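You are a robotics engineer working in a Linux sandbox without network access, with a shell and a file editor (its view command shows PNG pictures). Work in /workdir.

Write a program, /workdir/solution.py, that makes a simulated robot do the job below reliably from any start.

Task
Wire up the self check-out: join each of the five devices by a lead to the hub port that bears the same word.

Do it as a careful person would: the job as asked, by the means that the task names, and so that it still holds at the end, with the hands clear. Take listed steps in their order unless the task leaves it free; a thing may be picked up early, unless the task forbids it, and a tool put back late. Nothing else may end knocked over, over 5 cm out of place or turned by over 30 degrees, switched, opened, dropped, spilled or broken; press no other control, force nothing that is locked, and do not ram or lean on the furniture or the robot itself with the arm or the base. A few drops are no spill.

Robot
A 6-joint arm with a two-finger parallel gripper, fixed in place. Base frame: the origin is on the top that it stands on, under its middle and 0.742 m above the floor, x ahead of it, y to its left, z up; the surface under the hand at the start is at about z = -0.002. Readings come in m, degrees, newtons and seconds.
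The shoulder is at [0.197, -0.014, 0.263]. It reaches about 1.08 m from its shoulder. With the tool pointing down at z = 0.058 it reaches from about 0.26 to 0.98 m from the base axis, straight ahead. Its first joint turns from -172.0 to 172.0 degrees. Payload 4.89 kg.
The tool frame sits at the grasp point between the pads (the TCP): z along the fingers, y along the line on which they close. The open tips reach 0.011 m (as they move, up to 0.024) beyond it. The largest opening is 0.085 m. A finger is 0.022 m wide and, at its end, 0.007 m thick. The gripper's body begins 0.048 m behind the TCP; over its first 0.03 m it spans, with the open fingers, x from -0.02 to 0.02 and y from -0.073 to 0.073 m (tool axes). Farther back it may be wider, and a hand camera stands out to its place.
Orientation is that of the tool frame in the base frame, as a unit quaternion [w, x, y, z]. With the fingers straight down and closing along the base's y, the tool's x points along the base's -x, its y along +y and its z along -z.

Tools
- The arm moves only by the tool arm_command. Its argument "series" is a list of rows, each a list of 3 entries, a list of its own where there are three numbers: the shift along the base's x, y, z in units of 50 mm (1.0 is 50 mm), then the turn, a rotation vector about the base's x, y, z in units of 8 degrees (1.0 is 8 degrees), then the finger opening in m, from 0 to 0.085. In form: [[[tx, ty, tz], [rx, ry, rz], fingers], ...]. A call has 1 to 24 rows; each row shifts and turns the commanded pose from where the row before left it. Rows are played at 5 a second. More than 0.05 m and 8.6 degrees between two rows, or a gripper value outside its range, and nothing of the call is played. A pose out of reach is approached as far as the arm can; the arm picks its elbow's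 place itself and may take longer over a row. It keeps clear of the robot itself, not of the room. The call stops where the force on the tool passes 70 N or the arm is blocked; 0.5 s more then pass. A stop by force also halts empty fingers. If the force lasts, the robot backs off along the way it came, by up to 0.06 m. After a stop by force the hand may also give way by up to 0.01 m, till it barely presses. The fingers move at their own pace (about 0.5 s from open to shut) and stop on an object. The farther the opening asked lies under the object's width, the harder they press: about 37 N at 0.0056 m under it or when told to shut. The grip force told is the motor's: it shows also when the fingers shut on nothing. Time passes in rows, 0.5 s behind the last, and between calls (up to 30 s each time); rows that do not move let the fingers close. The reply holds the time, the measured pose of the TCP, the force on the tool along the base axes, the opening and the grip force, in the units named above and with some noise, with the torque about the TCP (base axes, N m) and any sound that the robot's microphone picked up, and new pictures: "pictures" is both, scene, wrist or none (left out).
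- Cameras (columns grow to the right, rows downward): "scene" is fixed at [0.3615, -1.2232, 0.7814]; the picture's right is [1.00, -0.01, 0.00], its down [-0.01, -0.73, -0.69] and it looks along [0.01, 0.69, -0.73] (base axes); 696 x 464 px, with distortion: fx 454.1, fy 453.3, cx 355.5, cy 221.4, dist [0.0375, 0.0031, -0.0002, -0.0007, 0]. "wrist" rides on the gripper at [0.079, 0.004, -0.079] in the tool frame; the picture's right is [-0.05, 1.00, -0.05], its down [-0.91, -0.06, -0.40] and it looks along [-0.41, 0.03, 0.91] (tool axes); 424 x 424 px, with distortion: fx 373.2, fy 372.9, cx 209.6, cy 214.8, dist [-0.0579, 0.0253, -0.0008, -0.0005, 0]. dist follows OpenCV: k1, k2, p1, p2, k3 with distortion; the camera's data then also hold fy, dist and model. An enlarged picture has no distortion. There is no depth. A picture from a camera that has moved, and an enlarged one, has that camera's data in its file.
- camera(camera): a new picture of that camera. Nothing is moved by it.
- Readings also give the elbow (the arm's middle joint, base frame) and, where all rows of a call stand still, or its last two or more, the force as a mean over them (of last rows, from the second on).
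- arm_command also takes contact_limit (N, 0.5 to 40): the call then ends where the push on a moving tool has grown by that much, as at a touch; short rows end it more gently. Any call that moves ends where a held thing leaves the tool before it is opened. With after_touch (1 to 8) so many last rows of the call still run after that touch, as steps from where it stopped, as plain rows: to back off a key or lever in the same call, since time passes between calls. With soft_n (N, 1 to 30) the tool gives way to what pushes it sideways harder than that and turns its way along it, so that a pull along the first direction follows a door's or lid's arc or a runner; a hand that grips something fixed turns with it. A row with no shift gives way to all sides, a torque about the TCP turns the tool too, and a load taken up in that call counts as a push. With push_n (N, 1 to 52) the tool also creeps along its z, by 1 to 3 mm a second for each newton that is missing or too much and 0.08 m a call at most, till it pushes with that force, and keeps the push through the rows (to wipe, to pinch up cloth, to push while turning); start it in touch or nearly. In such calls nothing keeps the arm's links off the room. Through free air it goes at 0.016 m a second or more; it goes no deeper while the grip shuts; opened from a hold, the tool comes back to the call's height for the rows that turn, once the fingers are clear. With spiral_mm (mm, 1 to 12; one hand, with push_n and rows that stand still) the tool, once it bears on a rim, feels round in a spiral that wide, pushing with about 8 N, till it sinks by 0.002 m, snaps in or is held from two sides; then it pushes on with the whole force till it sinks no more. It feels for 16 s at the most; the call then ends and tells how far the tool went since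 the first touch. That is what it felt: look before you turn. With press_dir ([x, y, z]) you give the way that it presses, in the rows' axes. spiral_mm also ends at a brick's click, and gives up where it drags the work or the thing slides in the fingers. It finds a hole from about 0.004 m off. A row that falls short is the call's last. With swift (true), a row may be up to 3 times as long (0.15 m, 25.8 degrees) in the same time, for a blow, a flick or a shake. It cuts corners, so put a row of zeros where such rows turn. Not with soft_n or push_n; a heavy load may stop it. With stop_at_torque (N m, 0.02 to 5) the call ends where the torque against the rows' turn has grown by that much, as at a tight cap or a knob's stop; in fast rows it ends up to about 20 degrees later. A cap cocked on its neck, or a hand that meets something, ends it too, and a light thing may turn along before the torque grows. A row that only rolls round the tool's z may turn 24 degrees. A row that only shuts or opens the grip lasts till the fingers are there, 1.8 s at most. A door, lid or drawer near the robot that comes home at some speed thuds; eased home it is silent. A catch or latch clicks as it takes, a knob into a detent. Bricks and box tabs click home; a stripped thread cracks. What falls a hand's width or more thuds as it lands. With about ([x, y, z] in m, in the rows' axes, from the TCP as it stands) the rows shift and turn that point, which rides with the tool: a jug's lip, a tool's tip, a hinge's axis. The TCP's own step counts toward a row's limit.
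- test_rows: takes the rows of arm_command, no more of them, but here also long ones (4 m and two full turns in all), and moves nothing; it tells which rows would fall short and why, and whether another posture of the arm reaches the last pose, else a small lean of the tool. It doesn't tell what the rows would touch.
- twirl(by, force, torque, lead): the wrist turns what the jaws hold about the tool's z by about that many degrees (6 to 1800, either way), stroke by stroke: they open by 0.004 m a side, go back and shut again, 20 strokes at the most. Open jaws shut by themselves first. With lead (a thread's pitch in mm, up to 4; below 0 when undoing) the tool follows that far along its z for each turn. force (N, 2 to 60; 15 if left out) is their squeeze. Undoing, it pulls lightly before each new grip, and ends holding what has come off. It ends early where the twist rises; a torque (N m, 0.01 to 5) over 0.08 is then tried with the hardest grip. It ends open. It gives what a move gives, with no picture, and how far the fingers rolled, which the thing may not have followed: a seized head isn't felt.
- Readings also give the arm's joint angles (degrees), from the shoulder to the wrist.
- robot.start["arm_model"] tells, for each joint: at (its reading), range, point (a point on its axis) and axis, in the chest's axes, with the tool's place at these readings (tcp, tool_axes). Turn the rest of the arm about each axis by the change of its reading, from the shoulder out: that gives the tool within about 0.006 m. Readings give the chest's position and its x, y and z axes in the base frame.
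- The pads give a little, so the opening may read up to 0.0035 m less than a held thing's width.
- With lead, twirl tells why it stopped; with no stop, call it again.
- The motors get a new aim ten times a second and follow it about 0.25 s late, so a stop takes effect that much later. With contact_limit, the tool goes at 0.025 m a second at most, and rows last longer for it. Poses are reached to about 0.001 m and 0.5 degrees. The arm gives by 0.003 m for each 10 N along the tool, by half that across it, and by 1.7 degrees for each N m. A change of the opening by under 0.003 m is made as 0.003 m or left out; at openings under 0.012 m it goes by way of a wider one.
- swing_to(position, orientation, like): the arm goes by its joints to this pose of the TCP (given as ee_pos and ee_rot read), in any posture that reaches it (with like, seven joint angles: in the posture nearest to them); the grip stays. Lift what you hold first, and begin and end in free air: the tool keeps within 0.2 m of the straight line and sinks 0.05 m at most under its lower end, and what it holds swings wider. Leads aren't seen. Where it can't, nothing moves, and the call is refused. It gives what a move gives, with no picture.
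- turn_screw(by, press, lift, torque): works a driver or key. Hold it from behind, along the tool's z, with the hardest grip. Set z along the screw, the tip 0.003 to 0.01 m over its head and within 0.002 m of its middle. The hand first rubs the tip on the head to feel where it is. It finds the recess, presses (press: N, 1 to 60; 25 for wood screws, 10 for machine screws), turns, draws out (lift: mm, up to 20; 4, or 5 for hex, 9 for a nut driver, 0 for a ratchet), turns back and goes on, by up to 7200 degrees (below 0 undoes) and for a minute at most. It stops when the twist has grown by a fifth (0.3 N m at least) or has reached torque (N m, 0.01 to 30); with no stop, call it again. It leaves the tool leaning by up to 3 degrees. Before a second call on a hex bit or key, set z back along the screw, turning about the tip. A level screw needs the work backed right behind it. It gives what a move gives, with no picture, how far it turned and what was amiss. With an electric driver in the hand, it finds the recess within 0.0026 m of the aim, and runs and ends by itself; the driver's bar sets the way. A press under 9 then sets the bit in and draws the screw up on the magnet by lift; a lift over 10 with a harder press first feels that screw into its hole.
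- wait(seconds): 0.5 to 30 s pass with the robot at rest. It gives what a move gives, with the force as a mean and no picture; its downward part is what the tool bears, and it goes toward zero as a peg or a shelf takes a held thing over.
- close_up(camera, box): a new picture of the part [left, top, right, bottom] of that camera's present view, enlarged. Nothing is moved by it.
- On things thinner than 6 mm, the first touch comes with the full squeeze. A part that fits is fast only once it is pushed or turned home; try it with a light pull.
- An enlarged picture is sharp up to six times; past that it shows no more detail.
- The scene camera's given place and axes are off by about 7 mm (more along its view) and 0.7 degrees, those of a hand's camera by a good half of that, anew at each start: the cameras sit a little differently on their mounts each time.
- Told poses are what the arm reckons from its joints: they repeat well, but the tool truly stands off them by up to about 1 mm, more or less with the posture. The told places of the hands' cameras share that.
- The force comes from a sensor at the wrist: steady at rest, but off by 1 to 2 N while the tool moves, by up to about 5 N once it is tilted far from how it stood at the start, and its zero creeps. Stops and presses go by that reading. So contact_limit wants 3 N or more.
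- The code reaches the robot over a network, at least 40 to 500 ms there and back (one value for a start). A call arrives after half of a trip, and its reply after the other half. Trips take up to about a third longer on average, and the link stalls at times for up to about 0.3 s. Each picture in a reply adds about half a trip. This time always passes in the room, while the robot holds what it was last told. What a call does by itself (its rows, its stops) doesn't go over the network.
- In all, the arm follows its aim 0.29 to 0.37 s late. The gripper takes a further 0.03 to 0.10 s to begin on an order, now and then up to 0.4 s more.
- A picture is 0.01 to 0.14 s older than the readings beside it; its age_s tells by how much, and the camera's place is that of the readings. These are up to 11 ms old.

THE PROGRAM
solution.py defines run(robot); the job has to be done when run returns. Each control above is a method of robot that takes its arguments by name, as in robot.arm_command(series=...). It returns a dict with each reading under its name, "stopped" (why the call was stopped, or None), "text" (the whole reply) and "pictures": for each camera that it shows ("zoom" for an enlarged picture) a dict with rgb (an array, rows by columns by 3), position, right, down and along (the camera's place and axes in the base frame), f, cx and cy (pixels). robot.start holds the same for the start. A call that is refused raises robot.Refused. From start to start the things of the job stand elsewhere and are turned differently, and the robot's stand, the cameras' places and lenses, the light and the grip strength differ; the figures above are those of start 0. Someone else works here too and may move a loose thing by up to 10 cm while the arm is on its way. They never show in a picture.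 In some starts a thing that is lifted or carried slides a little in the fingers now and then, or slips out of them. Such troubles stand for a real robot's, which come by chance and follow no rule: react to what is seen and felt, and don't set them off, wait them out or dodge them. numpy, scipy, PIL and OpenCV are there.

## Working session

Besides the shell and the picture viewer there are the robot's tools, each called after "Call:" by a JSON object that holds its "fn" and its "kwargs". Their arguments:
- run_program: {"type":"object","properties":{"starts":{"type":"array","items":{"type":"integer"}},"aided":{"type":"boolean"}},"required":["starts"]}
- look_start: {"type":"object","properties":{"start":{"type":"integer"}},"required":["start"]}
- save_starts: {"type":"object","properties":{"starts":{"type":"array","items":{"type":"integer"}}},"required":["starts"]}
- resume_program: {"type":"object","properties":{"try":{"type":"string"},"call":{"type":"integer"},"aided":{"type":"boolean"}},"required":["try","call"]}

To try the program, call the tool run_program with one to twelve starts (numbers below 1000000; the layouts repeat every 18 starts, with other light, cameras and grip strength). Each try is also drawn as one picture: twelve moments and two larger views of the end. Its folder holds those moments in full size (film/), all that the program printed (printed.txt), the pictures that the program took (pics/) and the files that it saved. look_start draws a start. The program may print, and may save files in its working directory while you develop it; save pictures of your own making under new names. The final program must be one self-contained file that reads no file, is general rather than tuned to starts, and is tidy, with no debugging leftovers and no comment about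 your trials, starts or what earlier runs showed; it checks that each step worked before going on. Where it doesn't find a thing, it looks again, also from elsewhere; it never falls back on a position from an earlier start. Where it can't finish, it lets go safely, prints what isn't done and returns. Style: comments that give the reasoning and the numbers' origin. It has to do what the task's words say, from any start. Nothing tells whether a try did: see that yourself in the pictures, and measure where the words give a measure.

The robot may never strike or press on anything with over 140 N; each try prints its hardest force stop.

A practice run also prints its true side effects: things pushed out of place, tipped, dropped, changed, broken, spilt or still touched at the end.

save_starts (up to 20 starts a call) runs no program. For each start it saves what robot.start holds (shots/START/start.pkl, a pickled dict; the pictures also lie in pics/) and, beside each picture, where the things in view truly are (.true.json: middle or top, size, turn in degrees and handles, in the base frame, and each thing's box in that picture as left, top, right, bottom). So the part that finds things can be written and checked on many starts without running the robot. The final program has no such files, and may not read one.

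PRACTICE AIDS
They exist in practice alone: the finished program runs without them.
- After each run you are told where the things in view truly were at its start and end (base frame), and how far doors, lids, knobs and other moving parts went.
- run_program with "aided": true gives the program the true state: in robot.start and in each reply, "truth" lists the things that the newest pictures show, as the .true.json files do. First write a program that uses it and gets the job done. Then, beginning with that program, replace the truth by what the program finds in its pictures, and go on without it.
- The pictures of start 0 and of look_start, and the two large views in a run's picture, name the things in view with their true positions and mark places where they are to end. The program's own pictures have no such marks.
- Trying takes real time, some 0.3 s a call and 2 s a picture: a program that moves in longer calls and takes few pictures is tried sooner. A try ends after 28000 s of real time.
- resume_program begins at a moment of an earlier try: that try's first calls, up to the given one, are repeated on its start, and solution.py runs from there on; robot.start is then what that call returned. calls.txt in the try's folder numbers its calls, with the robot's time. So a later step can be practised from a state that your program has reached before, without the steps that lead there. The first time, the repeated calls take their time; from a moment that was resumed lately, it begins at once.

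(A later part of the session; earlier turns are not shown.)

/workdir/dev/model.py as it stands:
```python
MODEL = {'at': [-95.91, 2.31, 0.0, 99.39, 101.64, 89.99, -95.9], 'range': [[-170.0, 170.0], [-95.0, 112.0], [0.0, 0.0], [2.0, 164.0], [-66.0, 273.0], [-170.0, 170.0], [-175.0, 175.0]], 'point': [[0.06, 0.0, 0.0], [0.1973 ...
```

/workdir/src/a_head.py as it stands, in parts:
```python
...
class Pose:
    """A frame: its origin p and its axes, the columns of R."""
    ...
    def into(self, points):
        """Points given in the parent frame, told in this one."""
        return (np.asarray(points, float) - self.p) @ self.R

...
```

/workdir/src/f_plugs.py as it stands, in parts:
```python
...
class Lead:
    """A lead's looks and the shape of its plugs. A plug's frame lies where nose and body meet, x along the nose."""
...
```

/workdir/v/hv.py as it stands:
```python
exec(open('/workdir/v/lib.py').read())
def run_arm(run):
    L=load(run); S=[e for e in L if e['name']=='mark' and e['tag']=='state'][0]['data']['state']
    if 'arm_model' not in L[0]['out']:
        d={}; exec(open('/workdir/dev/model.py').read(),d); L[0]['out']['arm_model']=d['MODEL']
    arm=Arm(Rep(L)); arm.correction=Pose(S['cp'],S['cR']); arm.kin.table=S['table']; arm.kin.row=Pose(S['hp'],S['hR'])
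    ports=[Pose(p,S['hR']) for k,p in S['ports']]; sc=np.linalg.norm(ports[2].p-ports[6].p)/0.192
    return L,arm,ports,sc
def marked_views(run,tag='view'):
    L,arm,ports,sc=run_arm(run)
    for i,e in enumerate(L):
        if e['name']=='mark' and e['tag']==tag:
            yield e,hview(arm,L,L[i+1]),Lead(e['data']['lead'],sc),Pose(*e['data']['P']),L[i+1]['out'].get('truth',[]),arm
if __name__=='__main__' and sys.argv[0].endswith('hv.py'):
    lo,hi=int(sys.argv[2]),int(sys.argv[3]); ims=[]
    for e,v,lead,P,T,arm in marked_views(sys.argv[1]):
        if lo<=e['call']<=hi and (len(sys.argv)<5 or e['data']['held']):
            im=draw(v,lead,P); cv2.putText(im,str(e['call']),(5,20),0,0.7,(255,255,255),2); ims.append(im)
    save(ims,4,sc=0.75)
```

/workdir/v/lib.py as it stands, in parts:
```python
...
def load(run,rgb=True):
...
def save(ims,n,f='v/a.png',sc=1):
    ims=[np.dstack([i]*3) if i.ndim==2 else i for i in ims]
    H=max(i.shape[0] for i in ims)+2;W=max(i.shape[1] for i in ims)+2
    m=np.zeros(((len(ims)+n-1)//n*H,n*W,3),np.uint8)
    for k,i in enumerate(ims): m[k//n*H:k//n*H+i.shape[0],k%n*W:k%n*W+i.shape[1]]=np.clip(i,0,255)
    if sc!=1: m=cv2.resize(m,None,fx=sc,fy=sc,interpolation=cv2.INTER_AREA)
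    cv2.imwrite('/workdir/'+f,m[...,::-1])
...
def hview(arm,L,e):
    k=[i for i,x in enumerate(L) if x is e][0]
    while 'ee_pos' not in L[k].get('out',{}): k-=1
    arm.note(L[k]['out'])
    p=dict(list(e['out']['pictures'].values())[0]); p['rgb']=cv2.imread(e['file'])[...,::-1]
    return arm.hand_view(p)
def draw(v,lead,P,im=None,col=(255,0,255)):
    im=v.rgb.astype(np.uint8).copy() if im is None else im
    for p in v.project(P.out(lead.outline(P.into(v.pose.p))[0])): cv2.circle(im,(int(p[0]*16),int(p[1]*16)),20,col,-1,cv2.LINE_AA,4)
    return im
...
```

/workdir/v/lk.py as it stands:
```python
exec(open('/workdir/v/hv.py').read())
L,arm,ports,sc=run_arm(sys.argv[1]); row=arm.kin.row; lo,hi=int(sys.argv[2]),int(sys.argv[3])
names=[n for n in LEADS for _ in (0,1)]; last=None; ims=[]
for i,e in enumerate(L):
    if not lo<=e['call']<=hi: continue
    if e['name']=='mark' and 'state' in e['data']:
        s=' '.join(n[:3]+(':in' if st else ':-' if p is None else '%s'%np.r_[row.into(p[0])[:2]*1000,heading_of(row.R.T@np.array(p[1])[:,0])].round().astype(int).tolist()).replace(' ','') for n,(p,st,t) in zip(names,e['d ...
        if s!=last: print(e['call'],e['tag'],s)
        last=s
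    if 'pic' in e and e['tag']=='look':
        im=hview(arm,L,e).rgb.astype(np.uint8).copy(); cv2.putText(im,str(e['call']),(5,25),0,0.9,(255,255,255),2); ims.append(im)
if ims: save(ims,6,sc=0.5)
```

```bash
cd /workdir && for s in 22 27 28 33; do echo "#### $s"; grep -v '^\.\.\.' runs/020_start$s/printed.txt | awk '/push/{ if ($0 ~ /\*/) next } /^  hand/{next} /^  gap -?[01]\./{next} {print}' | cut -c1-200; done
```

```text
#### 22
== [130] 0 black (25, 0) o8 post 1 at [-163.    9.    4.] FIX
  took [-0.4 -0.2 -0.1 -0.2  0.  -0.1] w 16.7/16.9 gf 26.4 moved [-0.2  0.4 -0. ]
  push  -7.0:3 -6.2:5 -6.0:9 -5.0:10 -4.8:12 -3.0:12 | yz [ 0.3 -0.2]
== [191] 5 blue (25, 0) o8 post 1 at [-62. -37.  17.] 
  took [ 0.1  0.3 -0.6 -0.2 -0.2 -0.1] w 14.9/14.9 gf 27.3 moved [-0.1  0.1  0. ]
== [233] 4 yellow (25, 0) o8 post 1 at [-101.   29.  -13.] 
  took [-0.2 -0.1 -0.9 -0.   0.3  0. ] w 14.9/14.9 gf 26.1 moved [-0.1  0.2 -0.1]
== [271] 2 grey (25, 0) o8 post 1 at [-91.  37. -20.] 
  took [ 0.2  0.1  0.1 -0.3  0.  -0.3] w 16.7/16.9 gf 26.8 moved [0.  0.2 0.1]
== [306] 1 grey (25, 0) o8 post 1 at [-52.   6.   9.] 
  took [-0.2  0.4  0.1  0.1 -0.1 -0.4] w 16.7/16.9 gf 27.0 moved [-0.1  0.   0.1]
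== [341] 6 red (25, 0) o8 post 1 at [-99. -32.   5.] 
  took [ 0.2  0.4  0.2 -0.2  0.1  0.2] w 11.2/11.1 gf 26.8 moved [-0.  -0.3 -0.1]
== [383] 8 blue (25, 0) o8 post 1 at [-12.  19.  24.] 
  took [ 0.   0.7 -1.1  0.1  0.   0.2] w 15.2/14.9 gf 26.9 moved [0.1 0.6 0.1]
== [420] 7 red (25, 0) o8 post 1 at [-48.  -8. -16.] 
  took [ 0.3 -0.1 -0.3  0.1  0.4  0. ] w 11.2/11.1 gf 26.9 moved [0.  0.3 0.2]
== [455] 3 black (25, 0) o8 post 1 at [-153.  -52.  -40.] 
  took [-0.3  0.1  0.3 -0.1  0.4 -0.1] w 16.7/16.9 gf 26.8 moved [-0.1 -0.2  0. ]
  gap -2.8 T [0.4 0.8 0.4] y-0 t89
== [489] 9 yellow (-20, 0, 0, 15) o8 post 1 at [-195.    7.  -30.] -> [-130.   27.  -25.]
  took [-0.4  0.2  0.   0.1  0.3 -0.1] w 15.2/14.9 gf 27.4 moved [0.  0.1 0.2]
== [504] 9 yellow (15, 0) o8 post 1 at [-129.   31.  -10.] 
  took [-0.3 -0.  -0.1  0.3 -0.2  0.2] w 14.9/14.9 gf 27.1 moved [-0.2 -0.2  0. ]
  gap -5.7 T [0.4 0.8 0.4] y-0 t89

#### 27
== [170] 6 red (25, 0) o8 post 1 at [-44. -25.   1.] 
  took [ 0.5 -0.8  0.7 -0.2  0.2 -0.2] w 11.5/11.3 gf 34.2 moved [-0.1  0.2 -0.1]
== [208] 7 red (25, 0) o8 post 1 at [-41. -18. -26.] 
  took [-0.8 -0.1 -0.3  0.1 -0.2 -0.3] w 11.5/11.3 gf 33.2 moved [ 0.  -0.5  0. ]
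== [247] 2 grey (30, 6) o8 post 1 at [-3. 42. 34.] 
  took [-0.2  0.4 -0.3  0.4  0.2  0.5] w 17.3/17.2 gf 33.9 moved [ 0.  -0.2  0.1]
== [278] 1 grey (20, 0) o8 post 1 at [-28.   4.  12.] 
  took [-0.3  0.3 -0.6  0.1 -0.1  0. ] w 17.3/17.2 gf 33.8 moved [-0.1 -0.   0. ]
  push  -8.4:8 | yz [ 0.  -0.3]
  push  -9.1:1(-0,3) -8.0:2(1,4) -7.0:4 -0.4:3(1,-11) | yz [ 0.  -1.1]
== [318] 5 blue (25, 0) o8 post 1 at [-119.  -47.    6.] 
  took [-0.3 -0.5  0.1 -0.4 -0.2 -0. ] w 15.2/15.3 gf 33.6 moved [-0.1 -0.1 -0.1]
== [354] 8 blue (25, 0) o8 post 1 at [-105.   48.   11.] 
  took [-0.9  0.5 -0.6 -0.4  0.  -0.1] w 15.2/15.3 gf 34.0 moved [-0.1 -0.1 -0.1]
  push  -11.9:4 -12.0:6 -11.9:11(2,0) | yz [-0.9  0.7]
== [409] 3 black (25, 0) o8 post 1 at [-77.  -0. -24.] 
  took [ 0.6  0.5 -1.1  0.3  0.3  0.1] w 17.3/17.2 gf 34.2 moved [-0.  -0.5 -0.6]
== [443] 4 yellow (25, 0) o8 post 1 at [-69. -25.   0.] 
  took [-0.1  0.8  0.3  0.1 -0.  -0.2] w 15.2/15.3 gf 33.6 moved [-0.  -0.3 -0.2]
== [477] 9 yellow (25, 0) o8 post 1 at [-60. -74. -29.] 
  took [-0.1  0.1  0.3 -0.2 -0.2 -0.1] w 15.2/15.3 gf 34.1 moved [-0.1 -0.2 -0.3]
== [517] 0 black (0, 0, 0, -15) o8 post -1 at [-23.  31. -12.] -> [ -40. -109.   25.]
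  took [ 0.3 -0.2 -0.2 -0.1  0.   0.2] w 17.3/17.2 gf 33.8 moved [-0.1 -0.   0.4]
== [536] 0 black (-5, 12, 0, -15) o8 post 1 at [ -48. -126.  -33.] -> [ -70. -146.    0.]
  took [ 0.1  0.4  0.4 -0.  -0.5 -0.1] w 17.3/17.2 gf 33.7 moved [-0.1  0.2  0.4]
== [587] 0 black (-10, 0, 0, 0) o8 post 1 at [ -80. -165.  -42.] -> [ -70. -165.    0.]
the black lead at its device: the plug is not where it was
== [634] 0 black (-10, 0, 0, 0) o8 post 1 at [ -80. -165.  -42.] -> [ -70. -165.    0.]
the black lead at its device: the plug is not where it was
  gap None T [ 0.6 -0.3 -0.2] y1 t91

#### 28
== [130] 1 grey (25, 0) o8 post 1 at [-116.   43.  -13.] 
  took [-0.3 -0.8 -0.2 -0.2 -0.1 -0.2] w 16.6/16.9 gf 30.7 moved [ 0.1  0.1 -0. ]
== [168] 6 red (25, 0) o8 post 1 at [-98.  -4.   4.] 
  took [ 0.6  0.3 -0.1 -0.1 -0.1  0.2] w 11.2/11.1 gf 31.1 moved [ 0.  -0.   0.2]
== [209] 7 red (25, 0) o8 post 1 at [-23. -14. -33.] 
  took [ 0.4  0.1  0.1  0.3  0.1 -0.3] w 11.2/11.1 gf 31.1 moved [ 0.  -0.4 -0.1]
== [250] 5 blue (25, 0) o8 post 1 at [-95. -28. -53.] 
  took [ 0.2 -0.8  0.2 -0.1 -0.2 -0.2] w 14.7/15.0 gf 30.5 moved [ 0.  -0.5 -0.1]
== [290] 8 blue (25, 0) o8 post 1 at [-57.  27.   1.] 
  took [-0.2  0.6 -0.2  0.  -0.3 -0.4] w 14.7/15.0 gf 31.0 moved [ 0.1 -0.1  0.3]
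== [330] 0 black (25, 0) o8 post 1 at [-123.   24.   39.] 
  took [ 0.1 -0.3 -0.1  0.2 -0.3 -0.1] w 16.6/16.9 gf 30.6 moved [0.1 0.3 0.3]
== [366] 4 yellow (25, 0) o8 post 1 at [-64.  40. -23.] 
  took [ 0.2 -0.4 -0.4  0.3  0.1 -0. ] w 14.7/15.0 gf 30.3 moved [ 0.  -0.3 -0.1]
== [403] 9 yellow (15, 0) o8 post 1 at [-110.  -49.  -47.] 
  took [-0.3 -0.5 -0.5 -0.   0.5 -0.2] w 14.7/15.0 gf 30.7 moved [ 0.  -0.2  0.1]
== [439] 3 black (30, 12, 0, -15) o5 post 1 at [-8. 43. 55.] -> [-40.   3.  25.]
  took [ 0.2 -0.6 -1.   0.1 -0.  -0.2] w 17.9/16.9 gf 30.3 moved [ 0.  -0.7 -0.3]
the black lead at the hub: the plug slipped out of the fingers
== [453] 3 black (45, 0) o5 post 1 at [-10.  57.  46.] 
  took [-0.6  0.  -0.6 -0.2  0.2  0. ] w 16.6/16.9 gf 30.1 moved [0.  0.1 0.2]
== [486] 2 grey (25, 6) o8 post 1 at [ 3. 48. 16.] 
  took [-0.7  0.9 -0.5  0.4 -0.1  0.1] w 17.3/16.9 gf 30.7 moved [ 0.  -0.2 -0.1]
  push  -6.7:3 -6.1:4 -5.6:8 -5.2:10 -5.1:14 -5.0:17(-2,3) | yz [ 0.2 -0.1]
  push  -7.3:4 -7.3:6 -7.3:12 | yz [0.8 2.3]
  push  -7.4:2 -6.5:4 -5.9:6 -5.5:9 -5.2:11 -5.1:14(-0,2) -5.0:20(1,2) | yz [-0.2 -1.2]
  push  -6.6:3 -6.6:9 | yz [2.2 0.3]
  push  -6.9:3 -6.8:6 -6.8:13 | yz [-1.3  0. ]
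  push  -5.7:3 -5.7:8 | yz [1.1 1.2]
  push  -6.2:2 -5.6:7 -5.6:9 -4.9:9(2,1) -4.2:13(3,1) -4.1:17(-0,3) -4.1:20(-1,3) -4.0:22 -3.6:27(-2,2) -3.0:29(-1,2) -1.0:27(1,3) -0.5:28(1,2) 0.9:29(-0,2) 2.4:29(-0,2) 3.6:30(-0,2) | yz [0.2 2.8]
  PRESS HOME
  gap None T [ 0.2 -0.6 -0.3] y-0 t89

#### 33
== [123] 9 yellow (25, 0) o8 post 1 at [-91.  18.  -6.] FIX
  took [-0.1 -0.   0.2 -0.3 -0.  -0.1] w 15.6/15.7 gf 30.7 moved [-0.   0.6  0.2]
  push  -11.1:1 -10.4:4(3,1) -9.9:5(2,1) -8.1:4(2,0) -6.8:5 -6.4:8(2,1) -5.6:10 | yz [ 0.  -0.1]
== [190] 2 grey (20, 0) o8 post 1 at [-231.  -58.  -44.] 
  took [0.3 0.5 0.2 0.1 0.2 0.2] w 17.7/17.7 gf 30.8 moved [-0.  -0.2 -0.1]
== [225] 1 grey (25, 0) o8 post 1 at [ -9. -26.   5.] 
  took [ 0.1  0.3 -0.8 -0.   0.  -0.1] w 17.7/17.7 gf 31.1 moved [-0.  -0.3  0.1]
== [257] 5 blue (25, 0) o8 post 1 at [-13. -48.  -8.] 
  took [ 0.8 -0.6 -0.2 -0.1  0.2 -0.1] w 15.6/15.7 gf 30.4 moved [-0.1 -0.2  0. ]
== [292] 8 blue (25, 0) o8 post 1 at [-25.  -6.   0.] 
  took [ 0.  -0.1 -0.2 -0.3  0.2  0.2] w 15.6/15.7 gf 31.1 moved [-0.1 -0.   0. ]
== [331] 6 red (25, 0) o8 post 1 at [-77. -83. -31.] 
  took [ 0.6 -0.2 -0.6  0.  -0.4  0.2] w 11.6/11.6 gf 30.9 moved [-0.   0.1  0.1]
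== [374] 7 red (25, 0) o8 post 1 at [-66. -28. -32.] 
  took [ 0.3  0.2  0.1  0.1 -0.4  0. ] w 11.9/11.6 gf 31.3 moved [-0.   0.  -0.2]
== [414] 4 yellow (30, 0) o3 post 1 at [-70.  17. -15.] 
  took [ 0.1 -0.4  0.1 -0.  -0.1  0.2] w 15.6/15.7 gf 31.0 moved [-0.  -0.   0.3]
== [448] 3 black (25, 0) o8 post 1 at [-40. -18. -15.] 
  took [-0.4 -0.3 -0.1 -0.3  0.1  0. ] w 17.7/17.7 gf 31.0 moved [-0.   0.1  0.3]
== [481] 0 black (-25, 0, 0, 0) o8 post 1 at [-132.   -6.  -12.] -> [-100.  -66.   25.]
  took [-0.2 -0.4  1.   0.3  0.  -0.3] w 17.7/17.7 gf 30.5 moved [-0.  -0.   0.4]
== [496] 0 black (-10, 0, 0, 0) o8 post 1 at [-101.  -71.   -1.] -> [-100.  -71.   25.]
  took [ 0.  -0.1  0.3 -0.2 -0.2  0.3] w 17.7/17.7 gf 30.8 moved [-0.1  0.3  0.3]
== [511] 0 black (-10, 0, 0, 0) o8 post 1 at [-101.  -78.   -8.] -> [-100.  -78.   25.]
  took [ 0.   0.3 -0.1  0.3 -0.1  0.3] w 17.7/17.7 gf 30.9 moved [-0.1 -0.   0.2]
== [526] 0 black (-10, 0, 0, 0) o8 post 1 at [-101.  -85.   -8.] -> [-100.  -85.   25.]
  took [ 0.2  0.1 -0.1 -0.1  0.2  0.2] w 17.7/17.7 gf 31.4 moved [-0.1  0.3  0.2]
== [541] 0 black (-10, 0, 0, 0) o8 post 1 at [-102.  -92.   -9.] -> [-100.  -92.   25.]
  took [-0.  -0.1  0.1 -0.2 -0.2  0.1] w 17.7/17.7 gf 31.0 moved [-0.1  0.1  0.3]
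== [556] 0 black (-10, 0, 0, 0) o8 post 1 at [-103. -100.  -10.] -> [ -70. -100.    0.]
  took [-1.2 -0.1 -1.3  0.   0.1  0.2] w 17.7/17.7 gf 30.5 moved [-0.1 -0.1  0.2]
== [571] 0 black (0, 10) o8 post -1 at [ -71. -102.  -10.] 
  took [ 0.2 -0.1  0.4 -0.2 -0.  -0.3] w 17.7/17.7 gf 31.0 moved [ 0.  -0.2  0.4]
```

View /workdir/runs/020_start21/film.png

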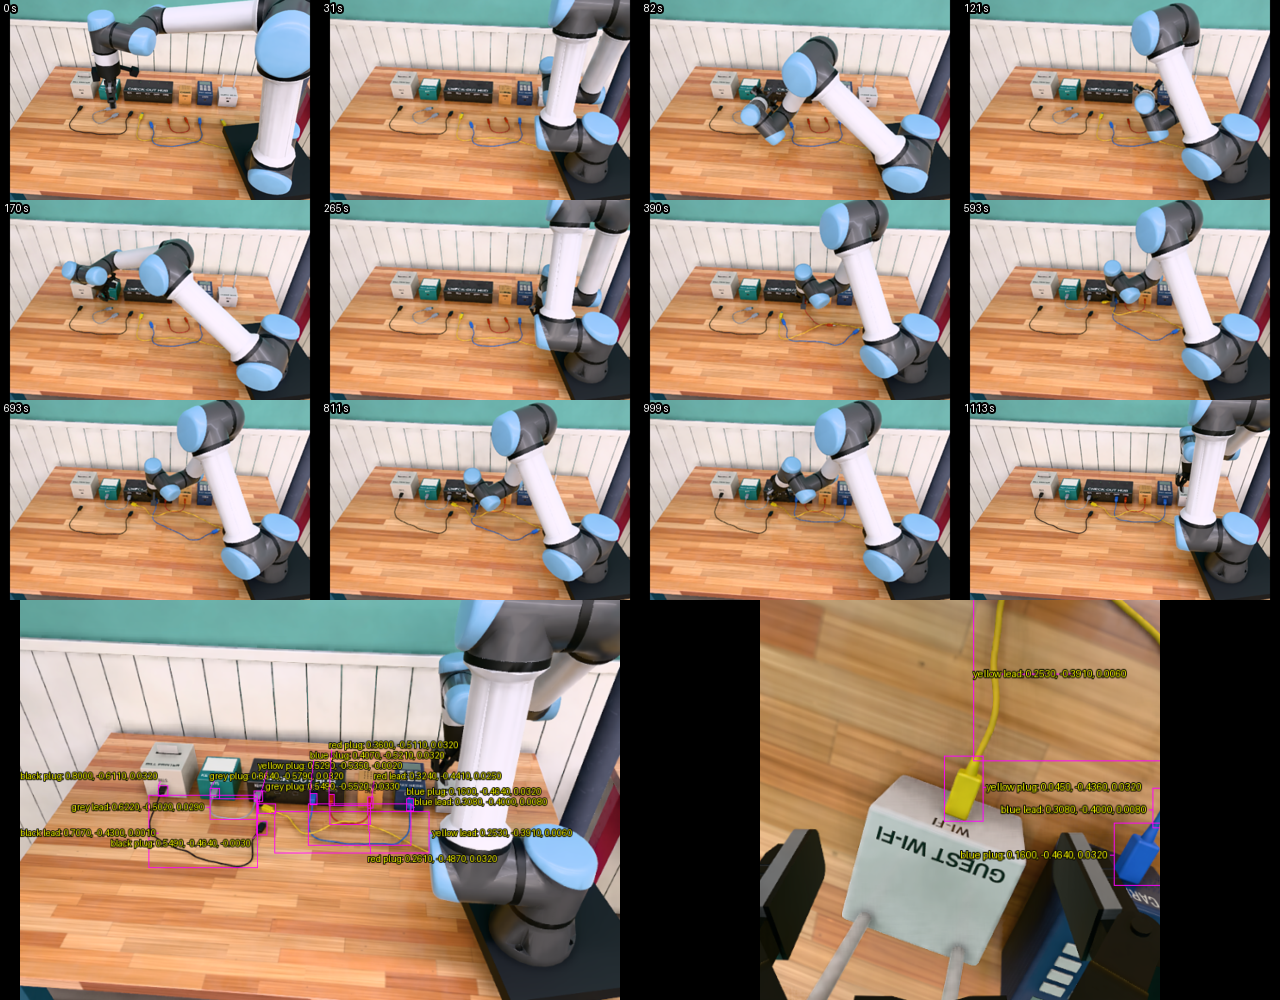

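```bash
cd /workdir && export OMP_NUM_THREADS=1 OPENBLAS_NUM_THREADS=1; python3 v/hv.py 020_start21 416 660
```

```text
(no output)
```

View /workdir/v/a.png

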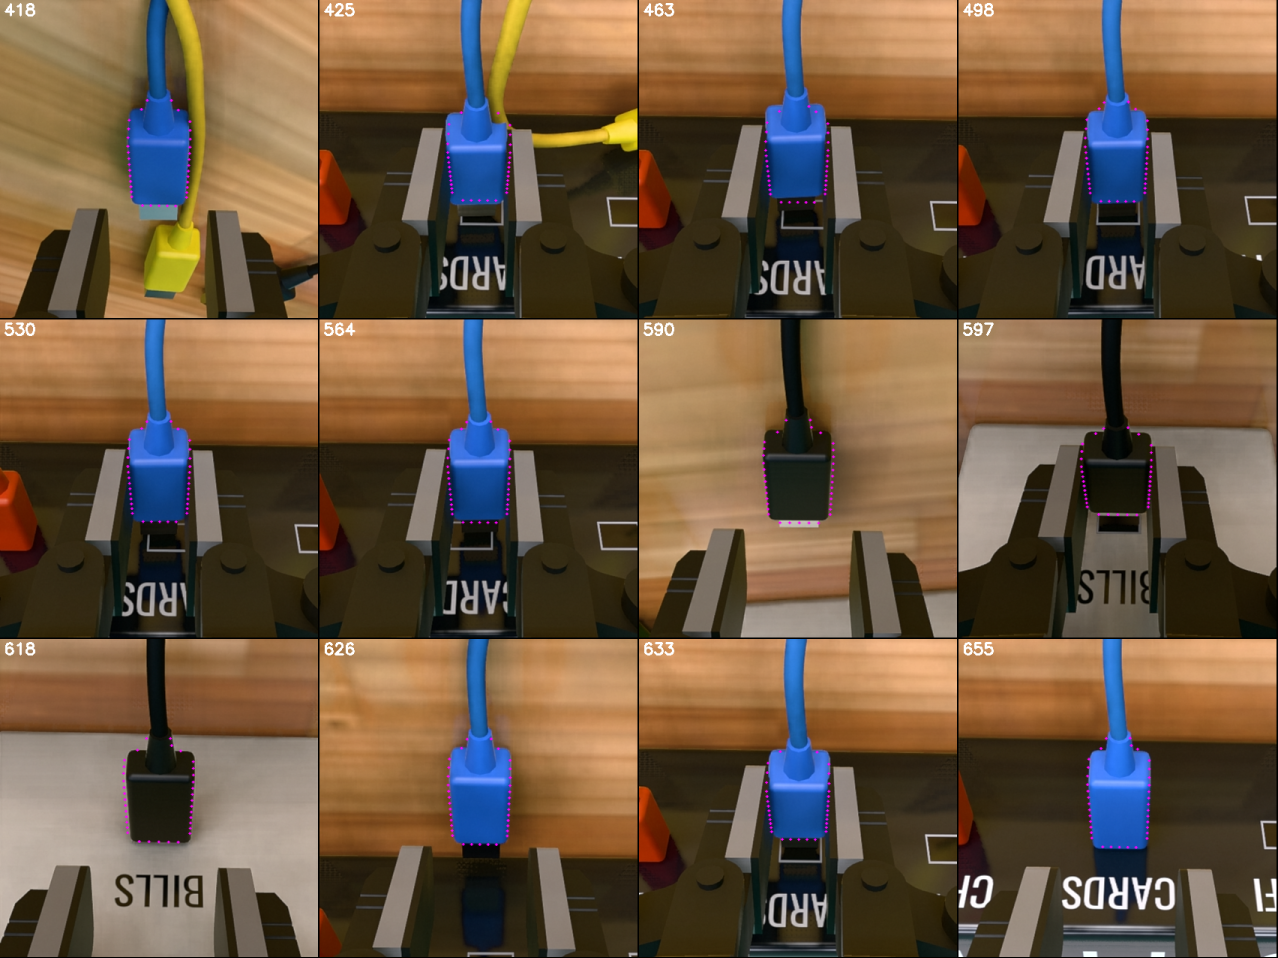

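```bash
cd /workdir && export OMP_NUM_THREADS=1 OPENBLAS_NUM_THREADS=1; grep -A14 '== \[486' runs/020_start28/printed.txt | grep -v push| cut -c1-150; grep -A6 '== \[278' runs/020_start27/printed.txt | cut -c1-250; cat > v/cl.py <<'E'
exec(open('/workdir/v/hv.py').read())
L,arm,ports,sc=run_arm(sys.argv[1]); lo,hi=int(sys.argv[2]),int(sys.argv[3]); P=ports[int(sys.argv[4])]
np.set_printoptions(precision=1)
for e in L:
    if lo<=e['call']<=hi and 'ee_pos' in e.get('out',{}):
        o=e['out']; a=e['args']; s=np.array([r[0] for r in a.get('series',[[[0,0,0]]])]).sum(0)*50@P.R
        print(e['call'],len(a.get('series',[])),s,'->',P.into(o['ee_pos'])*1000,'F',np.array(o['ft_force'])@P.R,'w%.1f'%(o['grip_width']*1e3),(o['stopped'] or '')[:60],o['text'].partition('heard:')[2][:30].split('\n')[0])
E
python3 v/cl.py 020_start27 286 316 1; python3 v/hv.py 020_start28 439 640
```

```text
== [486] 2 grey (25, 6) o8 post 1 at [ 3. 48. 16.] 
  took [-0.7  0.9 -0.5  0.4 -0.1  0.1] w 17.3/16.9 gf 30.7 moved [ 0.  -0.2 -0.1]
  hand [ 0.9 -0.1  0.8  0.  -1.2  0.1] q 0.66 w 17.3 T [-1.2  0.2 -0.2] y1 t90
  hand [ 0.7 -0.   0.8  0.  -1.4  0.1] q 0.67 w 17.3 T [-1.4 -0.4  0.6] y1 t90
  hand [-0.3 -0.2 -0.9  0.   1.7 -0. ] q 0.96 w 16.6 T [-1.9  0.3  0.7] y1 t86
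  PRESS HOME
  gap -1.3 T [-0.7 -0.2  0.8] y1 t86
== [278] 1 grey (20, 0) o8 post 1 at [-28.   4.  12.] 
  took [-0.3  0.3 -0.6  0.1 -0.1  0. ] w 17.3/17.2 gf 33.8 moved [-0.1 -0.   0. ]
  hand [ 0.  -0.5  1.8  0.  -3.9  0.2] q 0.87 w 17.3 T [ 0.1  0.2 -1.6] y-0 t90
  push  -8.4:8 | yz [ 0.  -0.3]
  push  -9.1:1(-0,3) -8.0:2(1,4) -7.0:4 -0.4:3(1,-11) | yz [ 0.  -1.1]
  gap 0.8 T [-0.6  0.3 -0.6] y0 t93
== [318] 5 blue (25, 0) o8 post 1 at [-119.  -47.    6.] 
286 7 [ 7.1  0.4 52. ] -> [-44.    0.6  40.4] F [-0.9  0.   0.1] w17.3  
287 2 [  6.3  -0.9 -17.6] -> [-37.6  -0.6  23.1] F [-0.8 -0.8  0.8] w17.3  
289 1 [ 5.4  0.9 -0.5] -> [-31.8   0.3  22.1] F [-0.9  0.1  0.1] w17.3  
290 1 [-0.4 -0.   0.5] -> [-31.9   0.5  22.6] F [-0.6  0.4  0.3] w17.3  
291 2 [0. 0. 0.] -> [-31.8   0.4  22.6] F [-0.4  0.5 -0.1] w17.3  
292 1 [1.5 0.  0. ] -> [-30.9   0.   22.6] F [-0.6  0.1  0.2] w17.3  
293 1 [1.5 0.  0. ] -> [-29.6   0.2  22.4] F [-1.2  0.2 -0.3] w17.3  
294 1 [1.5 0.  0. ] -> [-29.4   0.1  22.5] F [-8.6 -0.1  0.8] w17.3  
295 1 [-1.5 -0.1  0.2] -> [-29.5   0.   22.4] F [-4.8  1.   0.1] w17.3  
296 1 [-0.8  0.1  0. ] -> [-29.7   0.1  23.4] F [-0.7  0.  -0.4] w17.3  
297 1 [-4. -0.  0.] -> [-34.6   0.   23.4] F [ 0.2 -0.   0.3] w17.3  
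298 1 [2.4 0.2 1. ] -> [-32.2   0.2  24.3] F [-0.7  0.4  0.1] w17.3  
299 1 [0.  0.1 0.1] -> [-32.3   0.2  24.3] F [-0.4 -0.1 -0.4] w17.3  
300 2 [0. 0. 0.] -> [-32.3   0.3  24.3] F [-0.6 -0.2 -0.3] w17.3  
301 1 [1.5 0.  0. ] -> [-30.5   0.1  24.7] F [-2.  -0.5  2.9] w17.3  
302 1 [1.5 0.  0.4] -> [-29.3   0.4  24.9] F [-2.3  0.7  4.1] w17.3  
303 1 [1.5 0.  0.6] -> [-28.2   0.4  25.1] F [-4.6  1.1 -0.1] w17.3  
304 1 [1.5 0.1 0. ] -> [-26.6   0.5  24.9] F [  4.   -8.8 -17.7] w17.3  
305 1 [ 1.5 -0.6 -0.6] -> [-25.7   0.2  24.7] F [  0.2  -4.  -12.9] w17.3  
306 1 [ 1.5 -0.6 -0.6] -> [-24.2   0.4  24.3] F [  0.8  -3.7 -16.4] w17.3  
307 1 [ 1.5 -0.5 -0.6] -> [-22.3   0.3  23.1] F [  3.6  -4.4 -18.4] w17.3   snap
308 1 [ 1.5 -0.6 -0.6] -> [-21.5   0.2  21.7] F [ -3.3   0.8 -11.4] w17.3  
309 1 [-0.5  0.2 -2. ] -> [-21.5   0.3  21.4] F [-8.3  7.5  6. ] w17.3  
310 1 [-1.4  1.4  1.1] -> [-21.6   0.4  21.3] F [-1.4  4.2  2.1] w17.3  
311 1 [-0.1  0.8  0.4] -> [-21.5   0.5  21.4] F [-1.2  0.6 -2.3] w17.3  
312 1 [0. 0. 0.] -> [-21.8   0.5  22.3] F [-0.1 -0.5  0.1] w27.2  
313 3 [-7.   0.3 39. ] -> [-29.4   1.2  61.2] F [-0.3 -0.6 -0.6] w27.2  
315 2 [-20.  -0.   0.] -> [-48.4   1.4  60.8] F [-0.7 -0.7  0.6] w27.2  
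316 9 [ -62.7 -299.2   45.2] -> [-111.4 -298.2  106.1] F [-1.  -0.5 -0.6] w85.1  
```

View /workdir/v/a.png

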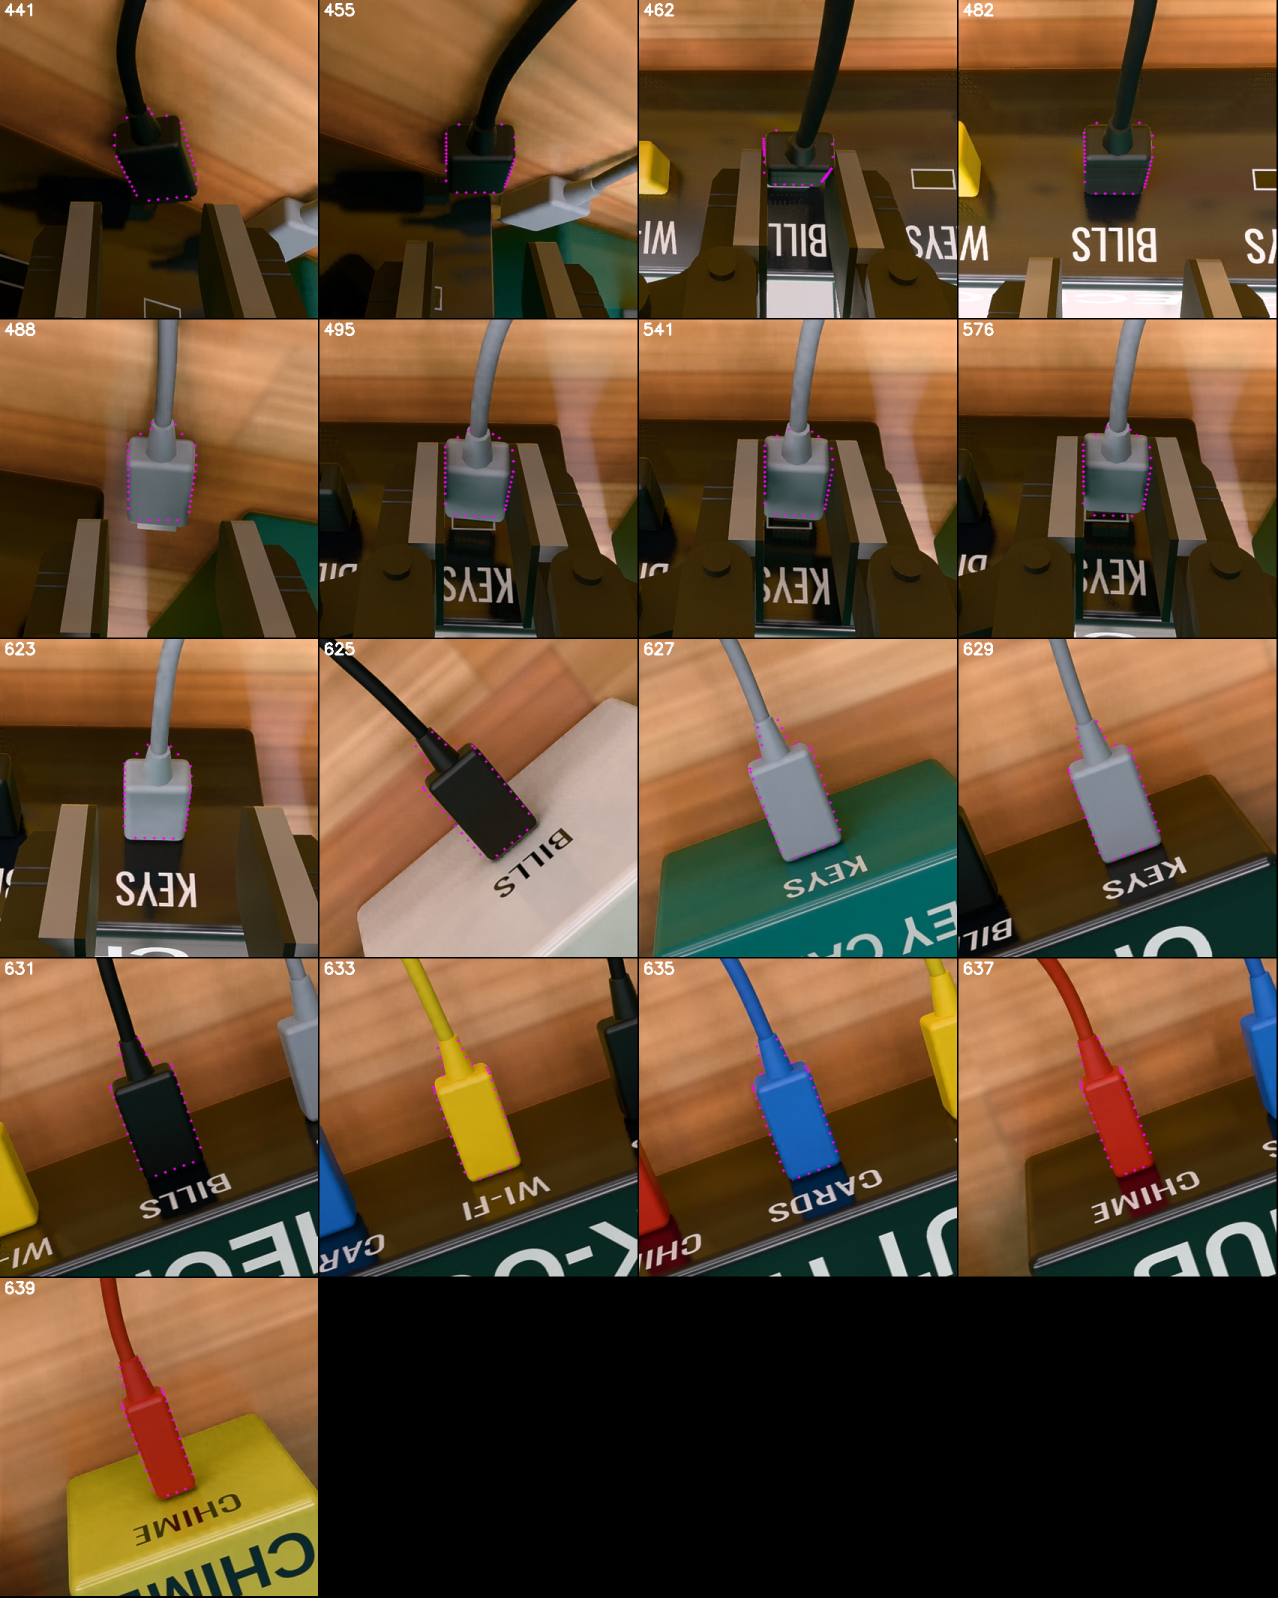

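```bash
cd /workdir && export OMP_NUM_THREADS=1 OPENBLAS_NUM_THREADS=1; cat > v/pc.py <<'E'
exec(open('/workdir/v/hv.py').read())
L,arm,ports,sc=run_arm(sys.argv[1]); ims=[]
want=[]
for a in sys.argv[2:]:
    lo,_,hi=a.partition('-'); want+=range(int(lo),int(hi or lo)+1)
for i,e in enumerate(L):
    if 'pic' in e and e['call'] in want:
        v=hview(arm,L,e); m=L[i-1]
        im=draw(v,Lead(m['data']['lead'],sc),Pose(*m['data']['P'])) if m['name']=='mark' and m['tag']=='view' else v.rgb.astype(np.uint8).copy()
        cv2.putText(im,str(e['call']),(5,25),0,0.9,(255,255,255),2); ims.append(im)
n=len(ims); save(ims,min(n,4 if n<=12 else 6),sc=0.75 if n<=12 else 0.5)
E
python3 v/lk.py 020_start27 510 640; python3 v/pc.py 020_start27 280 288 512-553 585-590; python3 - <<'E'
import pickle
L=pickle.load(open('/workdir/runs/020_start27/log.pkl','rb'))
for e in L:
    if e['call']==589 and 'out' in e: print([t for t in e['out']['truth'] if 'plug' in t['name']])
E
```

```text
512 state gre:in gre:in red:in red:in blu:in blu:in bla:in bla[-26,384,-35] yel:in yel:in
530 state gre:in gre:in red:in red:in blu:in blu:in bla:in bla[-40,247,25] yel:in yel:in
547 state gre:in gre:in red:in red:in blu:in blu:in bla:in bla[-70,210,0] yel:in yel:in
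550 state gre:in gre:in red:in red:in blu:in blu:in bla:in bla:- yel:in yel:in
555 look gre:in gre:in red:in red:in blu:in blu:in bla:in bla[-78,192,-42] yel:in yel:in
557 state gre:in gre:in red:in red:in blu:in blu:in bla:in bla:- yel:in yel:in
564 look gre:in gre:in red:in red:in blu:in blu:in bla:in bla[-67,192,-39] yel:in yel:in
567 state gre:in gre:in red:in red:in blu:in blu:in bla:in bla:- yel:in yel:in
574 look gre:in gre:in red:in red:in blu:in blu:in bla:in bla[-81,193,-43] yel:in yel:in
576 state gre:in gre:in red:in red:in blu:in blu:in bla:in bla:- yel:in yel:in
584 look gre:in gre:in red:in red:in blu:in blu:in bla:in bla[-78,208,-35] yel:in yel:in
592 state gre:in gre:in red:in red:in blu:in blu:in bla:in bla[-80,191,-42] yel:in yel:in
595 state gre:in gre:in red:in red:in blu:in blu:in bla:in bla:- yel:in yel:in
600 look gre:in gre:in red:in red:in blu:in blu:in bla:in bla[-79,192,-42] yel:in yel:in
603 state gre:in gre:in red:in red:in blu:in blu:in bla:in bla:- yel:in yel:in
610 look gre:in gre:in red:in red:in blu:in blu:in bla:in bla[-67,192,-39] yel:in yel:in
614 state gre:in gre:in red:in red:in blu:in blu:in bla:in bla:- yel:in yel:in
621 look gre:in gre:in red:in red:in blu:in blu:in bla:in bla[-81,192,-43] yel:in yel:in
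624 state gre:in gre:in red:in red:in blu:in blu:in bla:in bla:- yel:in yel:in
631 look gre:in gre:in red:in red:in blu:in blu:in bla:in bla[-78,208,-35] yel:in yel:in
639 state gre:in gre:in red:in red:in blu:in blu:in bla:in bla[-80,191,-42] yel:in yel:in
[{'name': 'grey plug', 'centre': [0.29, -0.382, 0.034], 'size': [0.017, 0.01, 0.048], 'yaw': -89.0, 'tilt': 91, 'foot_top_z': [0.028, 0.039]}, {'name': 'grey plug', 'centre': [0.287, -0.262, 0.033], 'size': [0.017, 0.01, 0.048], 'yaw': -88.0, 'tilt': 94, 'foot_top_z': [0.026, 0.039]}, {'name': 'black plug', 'centre': [0.291, -0.43, 0.034], 'size': [0.017, 0.01, 0.048], 'yaw': -88.0, 'tilt': 91, 'foot_top_z': [0.028, 0.039]}, {'name': 'black plug', 'centre': [0.211, -0.276, 0.013], 'size': [0.017, 0.01, 0.048], 'yaw': -130.0, 'tilt': 95, 'foot_top_z': [0.004, 0.022]}, {'name': 'yellow plug', 'centre': [0.294, -0.477, 0.034], 'size': [0.015, 0.012, 0.051], 'yaw': -89.0, 'tilt': 90, 'foot_top_z': [0.028, 0.04]}, {'name': 'yellow plug', 'centre': [0.301, -0.897, 0.034], 'size': [0.015, 0.012, 0.051], 'yaw': -89.0, 'tilt': 90, 'foot_top_z': [0.028, 0.04]}, {'name': 'blue plug', 'centre': [0.294, -0.525, 0.034], 'size': [0.015, 0.012, 0.051], 'yaw': -89.0, 'tilt': 91, 'foot_top_z': [0.027, 0.04]}, {'name': 'blue plug', 'centre': [0.299, -0.779, 0.034], 'size': [0.015, 0.012, 0.051], 'yaw': -89.0, 'tilt': 89, 'foot_top_z': [0.028, 0.041]}, {'name': 'red plug', 'centre': [0.296, -0.572, 0.034], 'size': [0.011, 0.011, 0.052], 'yaw': -89.0, 'tilt': 90, 'foot_top_z': [0.028, 0.04]}, {'name': 'red plug', 'centre': [0.297, -0.675, 0.034], 'size': [0.011, 0.011, 0.052], 'yaw': -89.0, 'tilt': 91, 'foot_top_z': [0.028, 0.04]}]
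```

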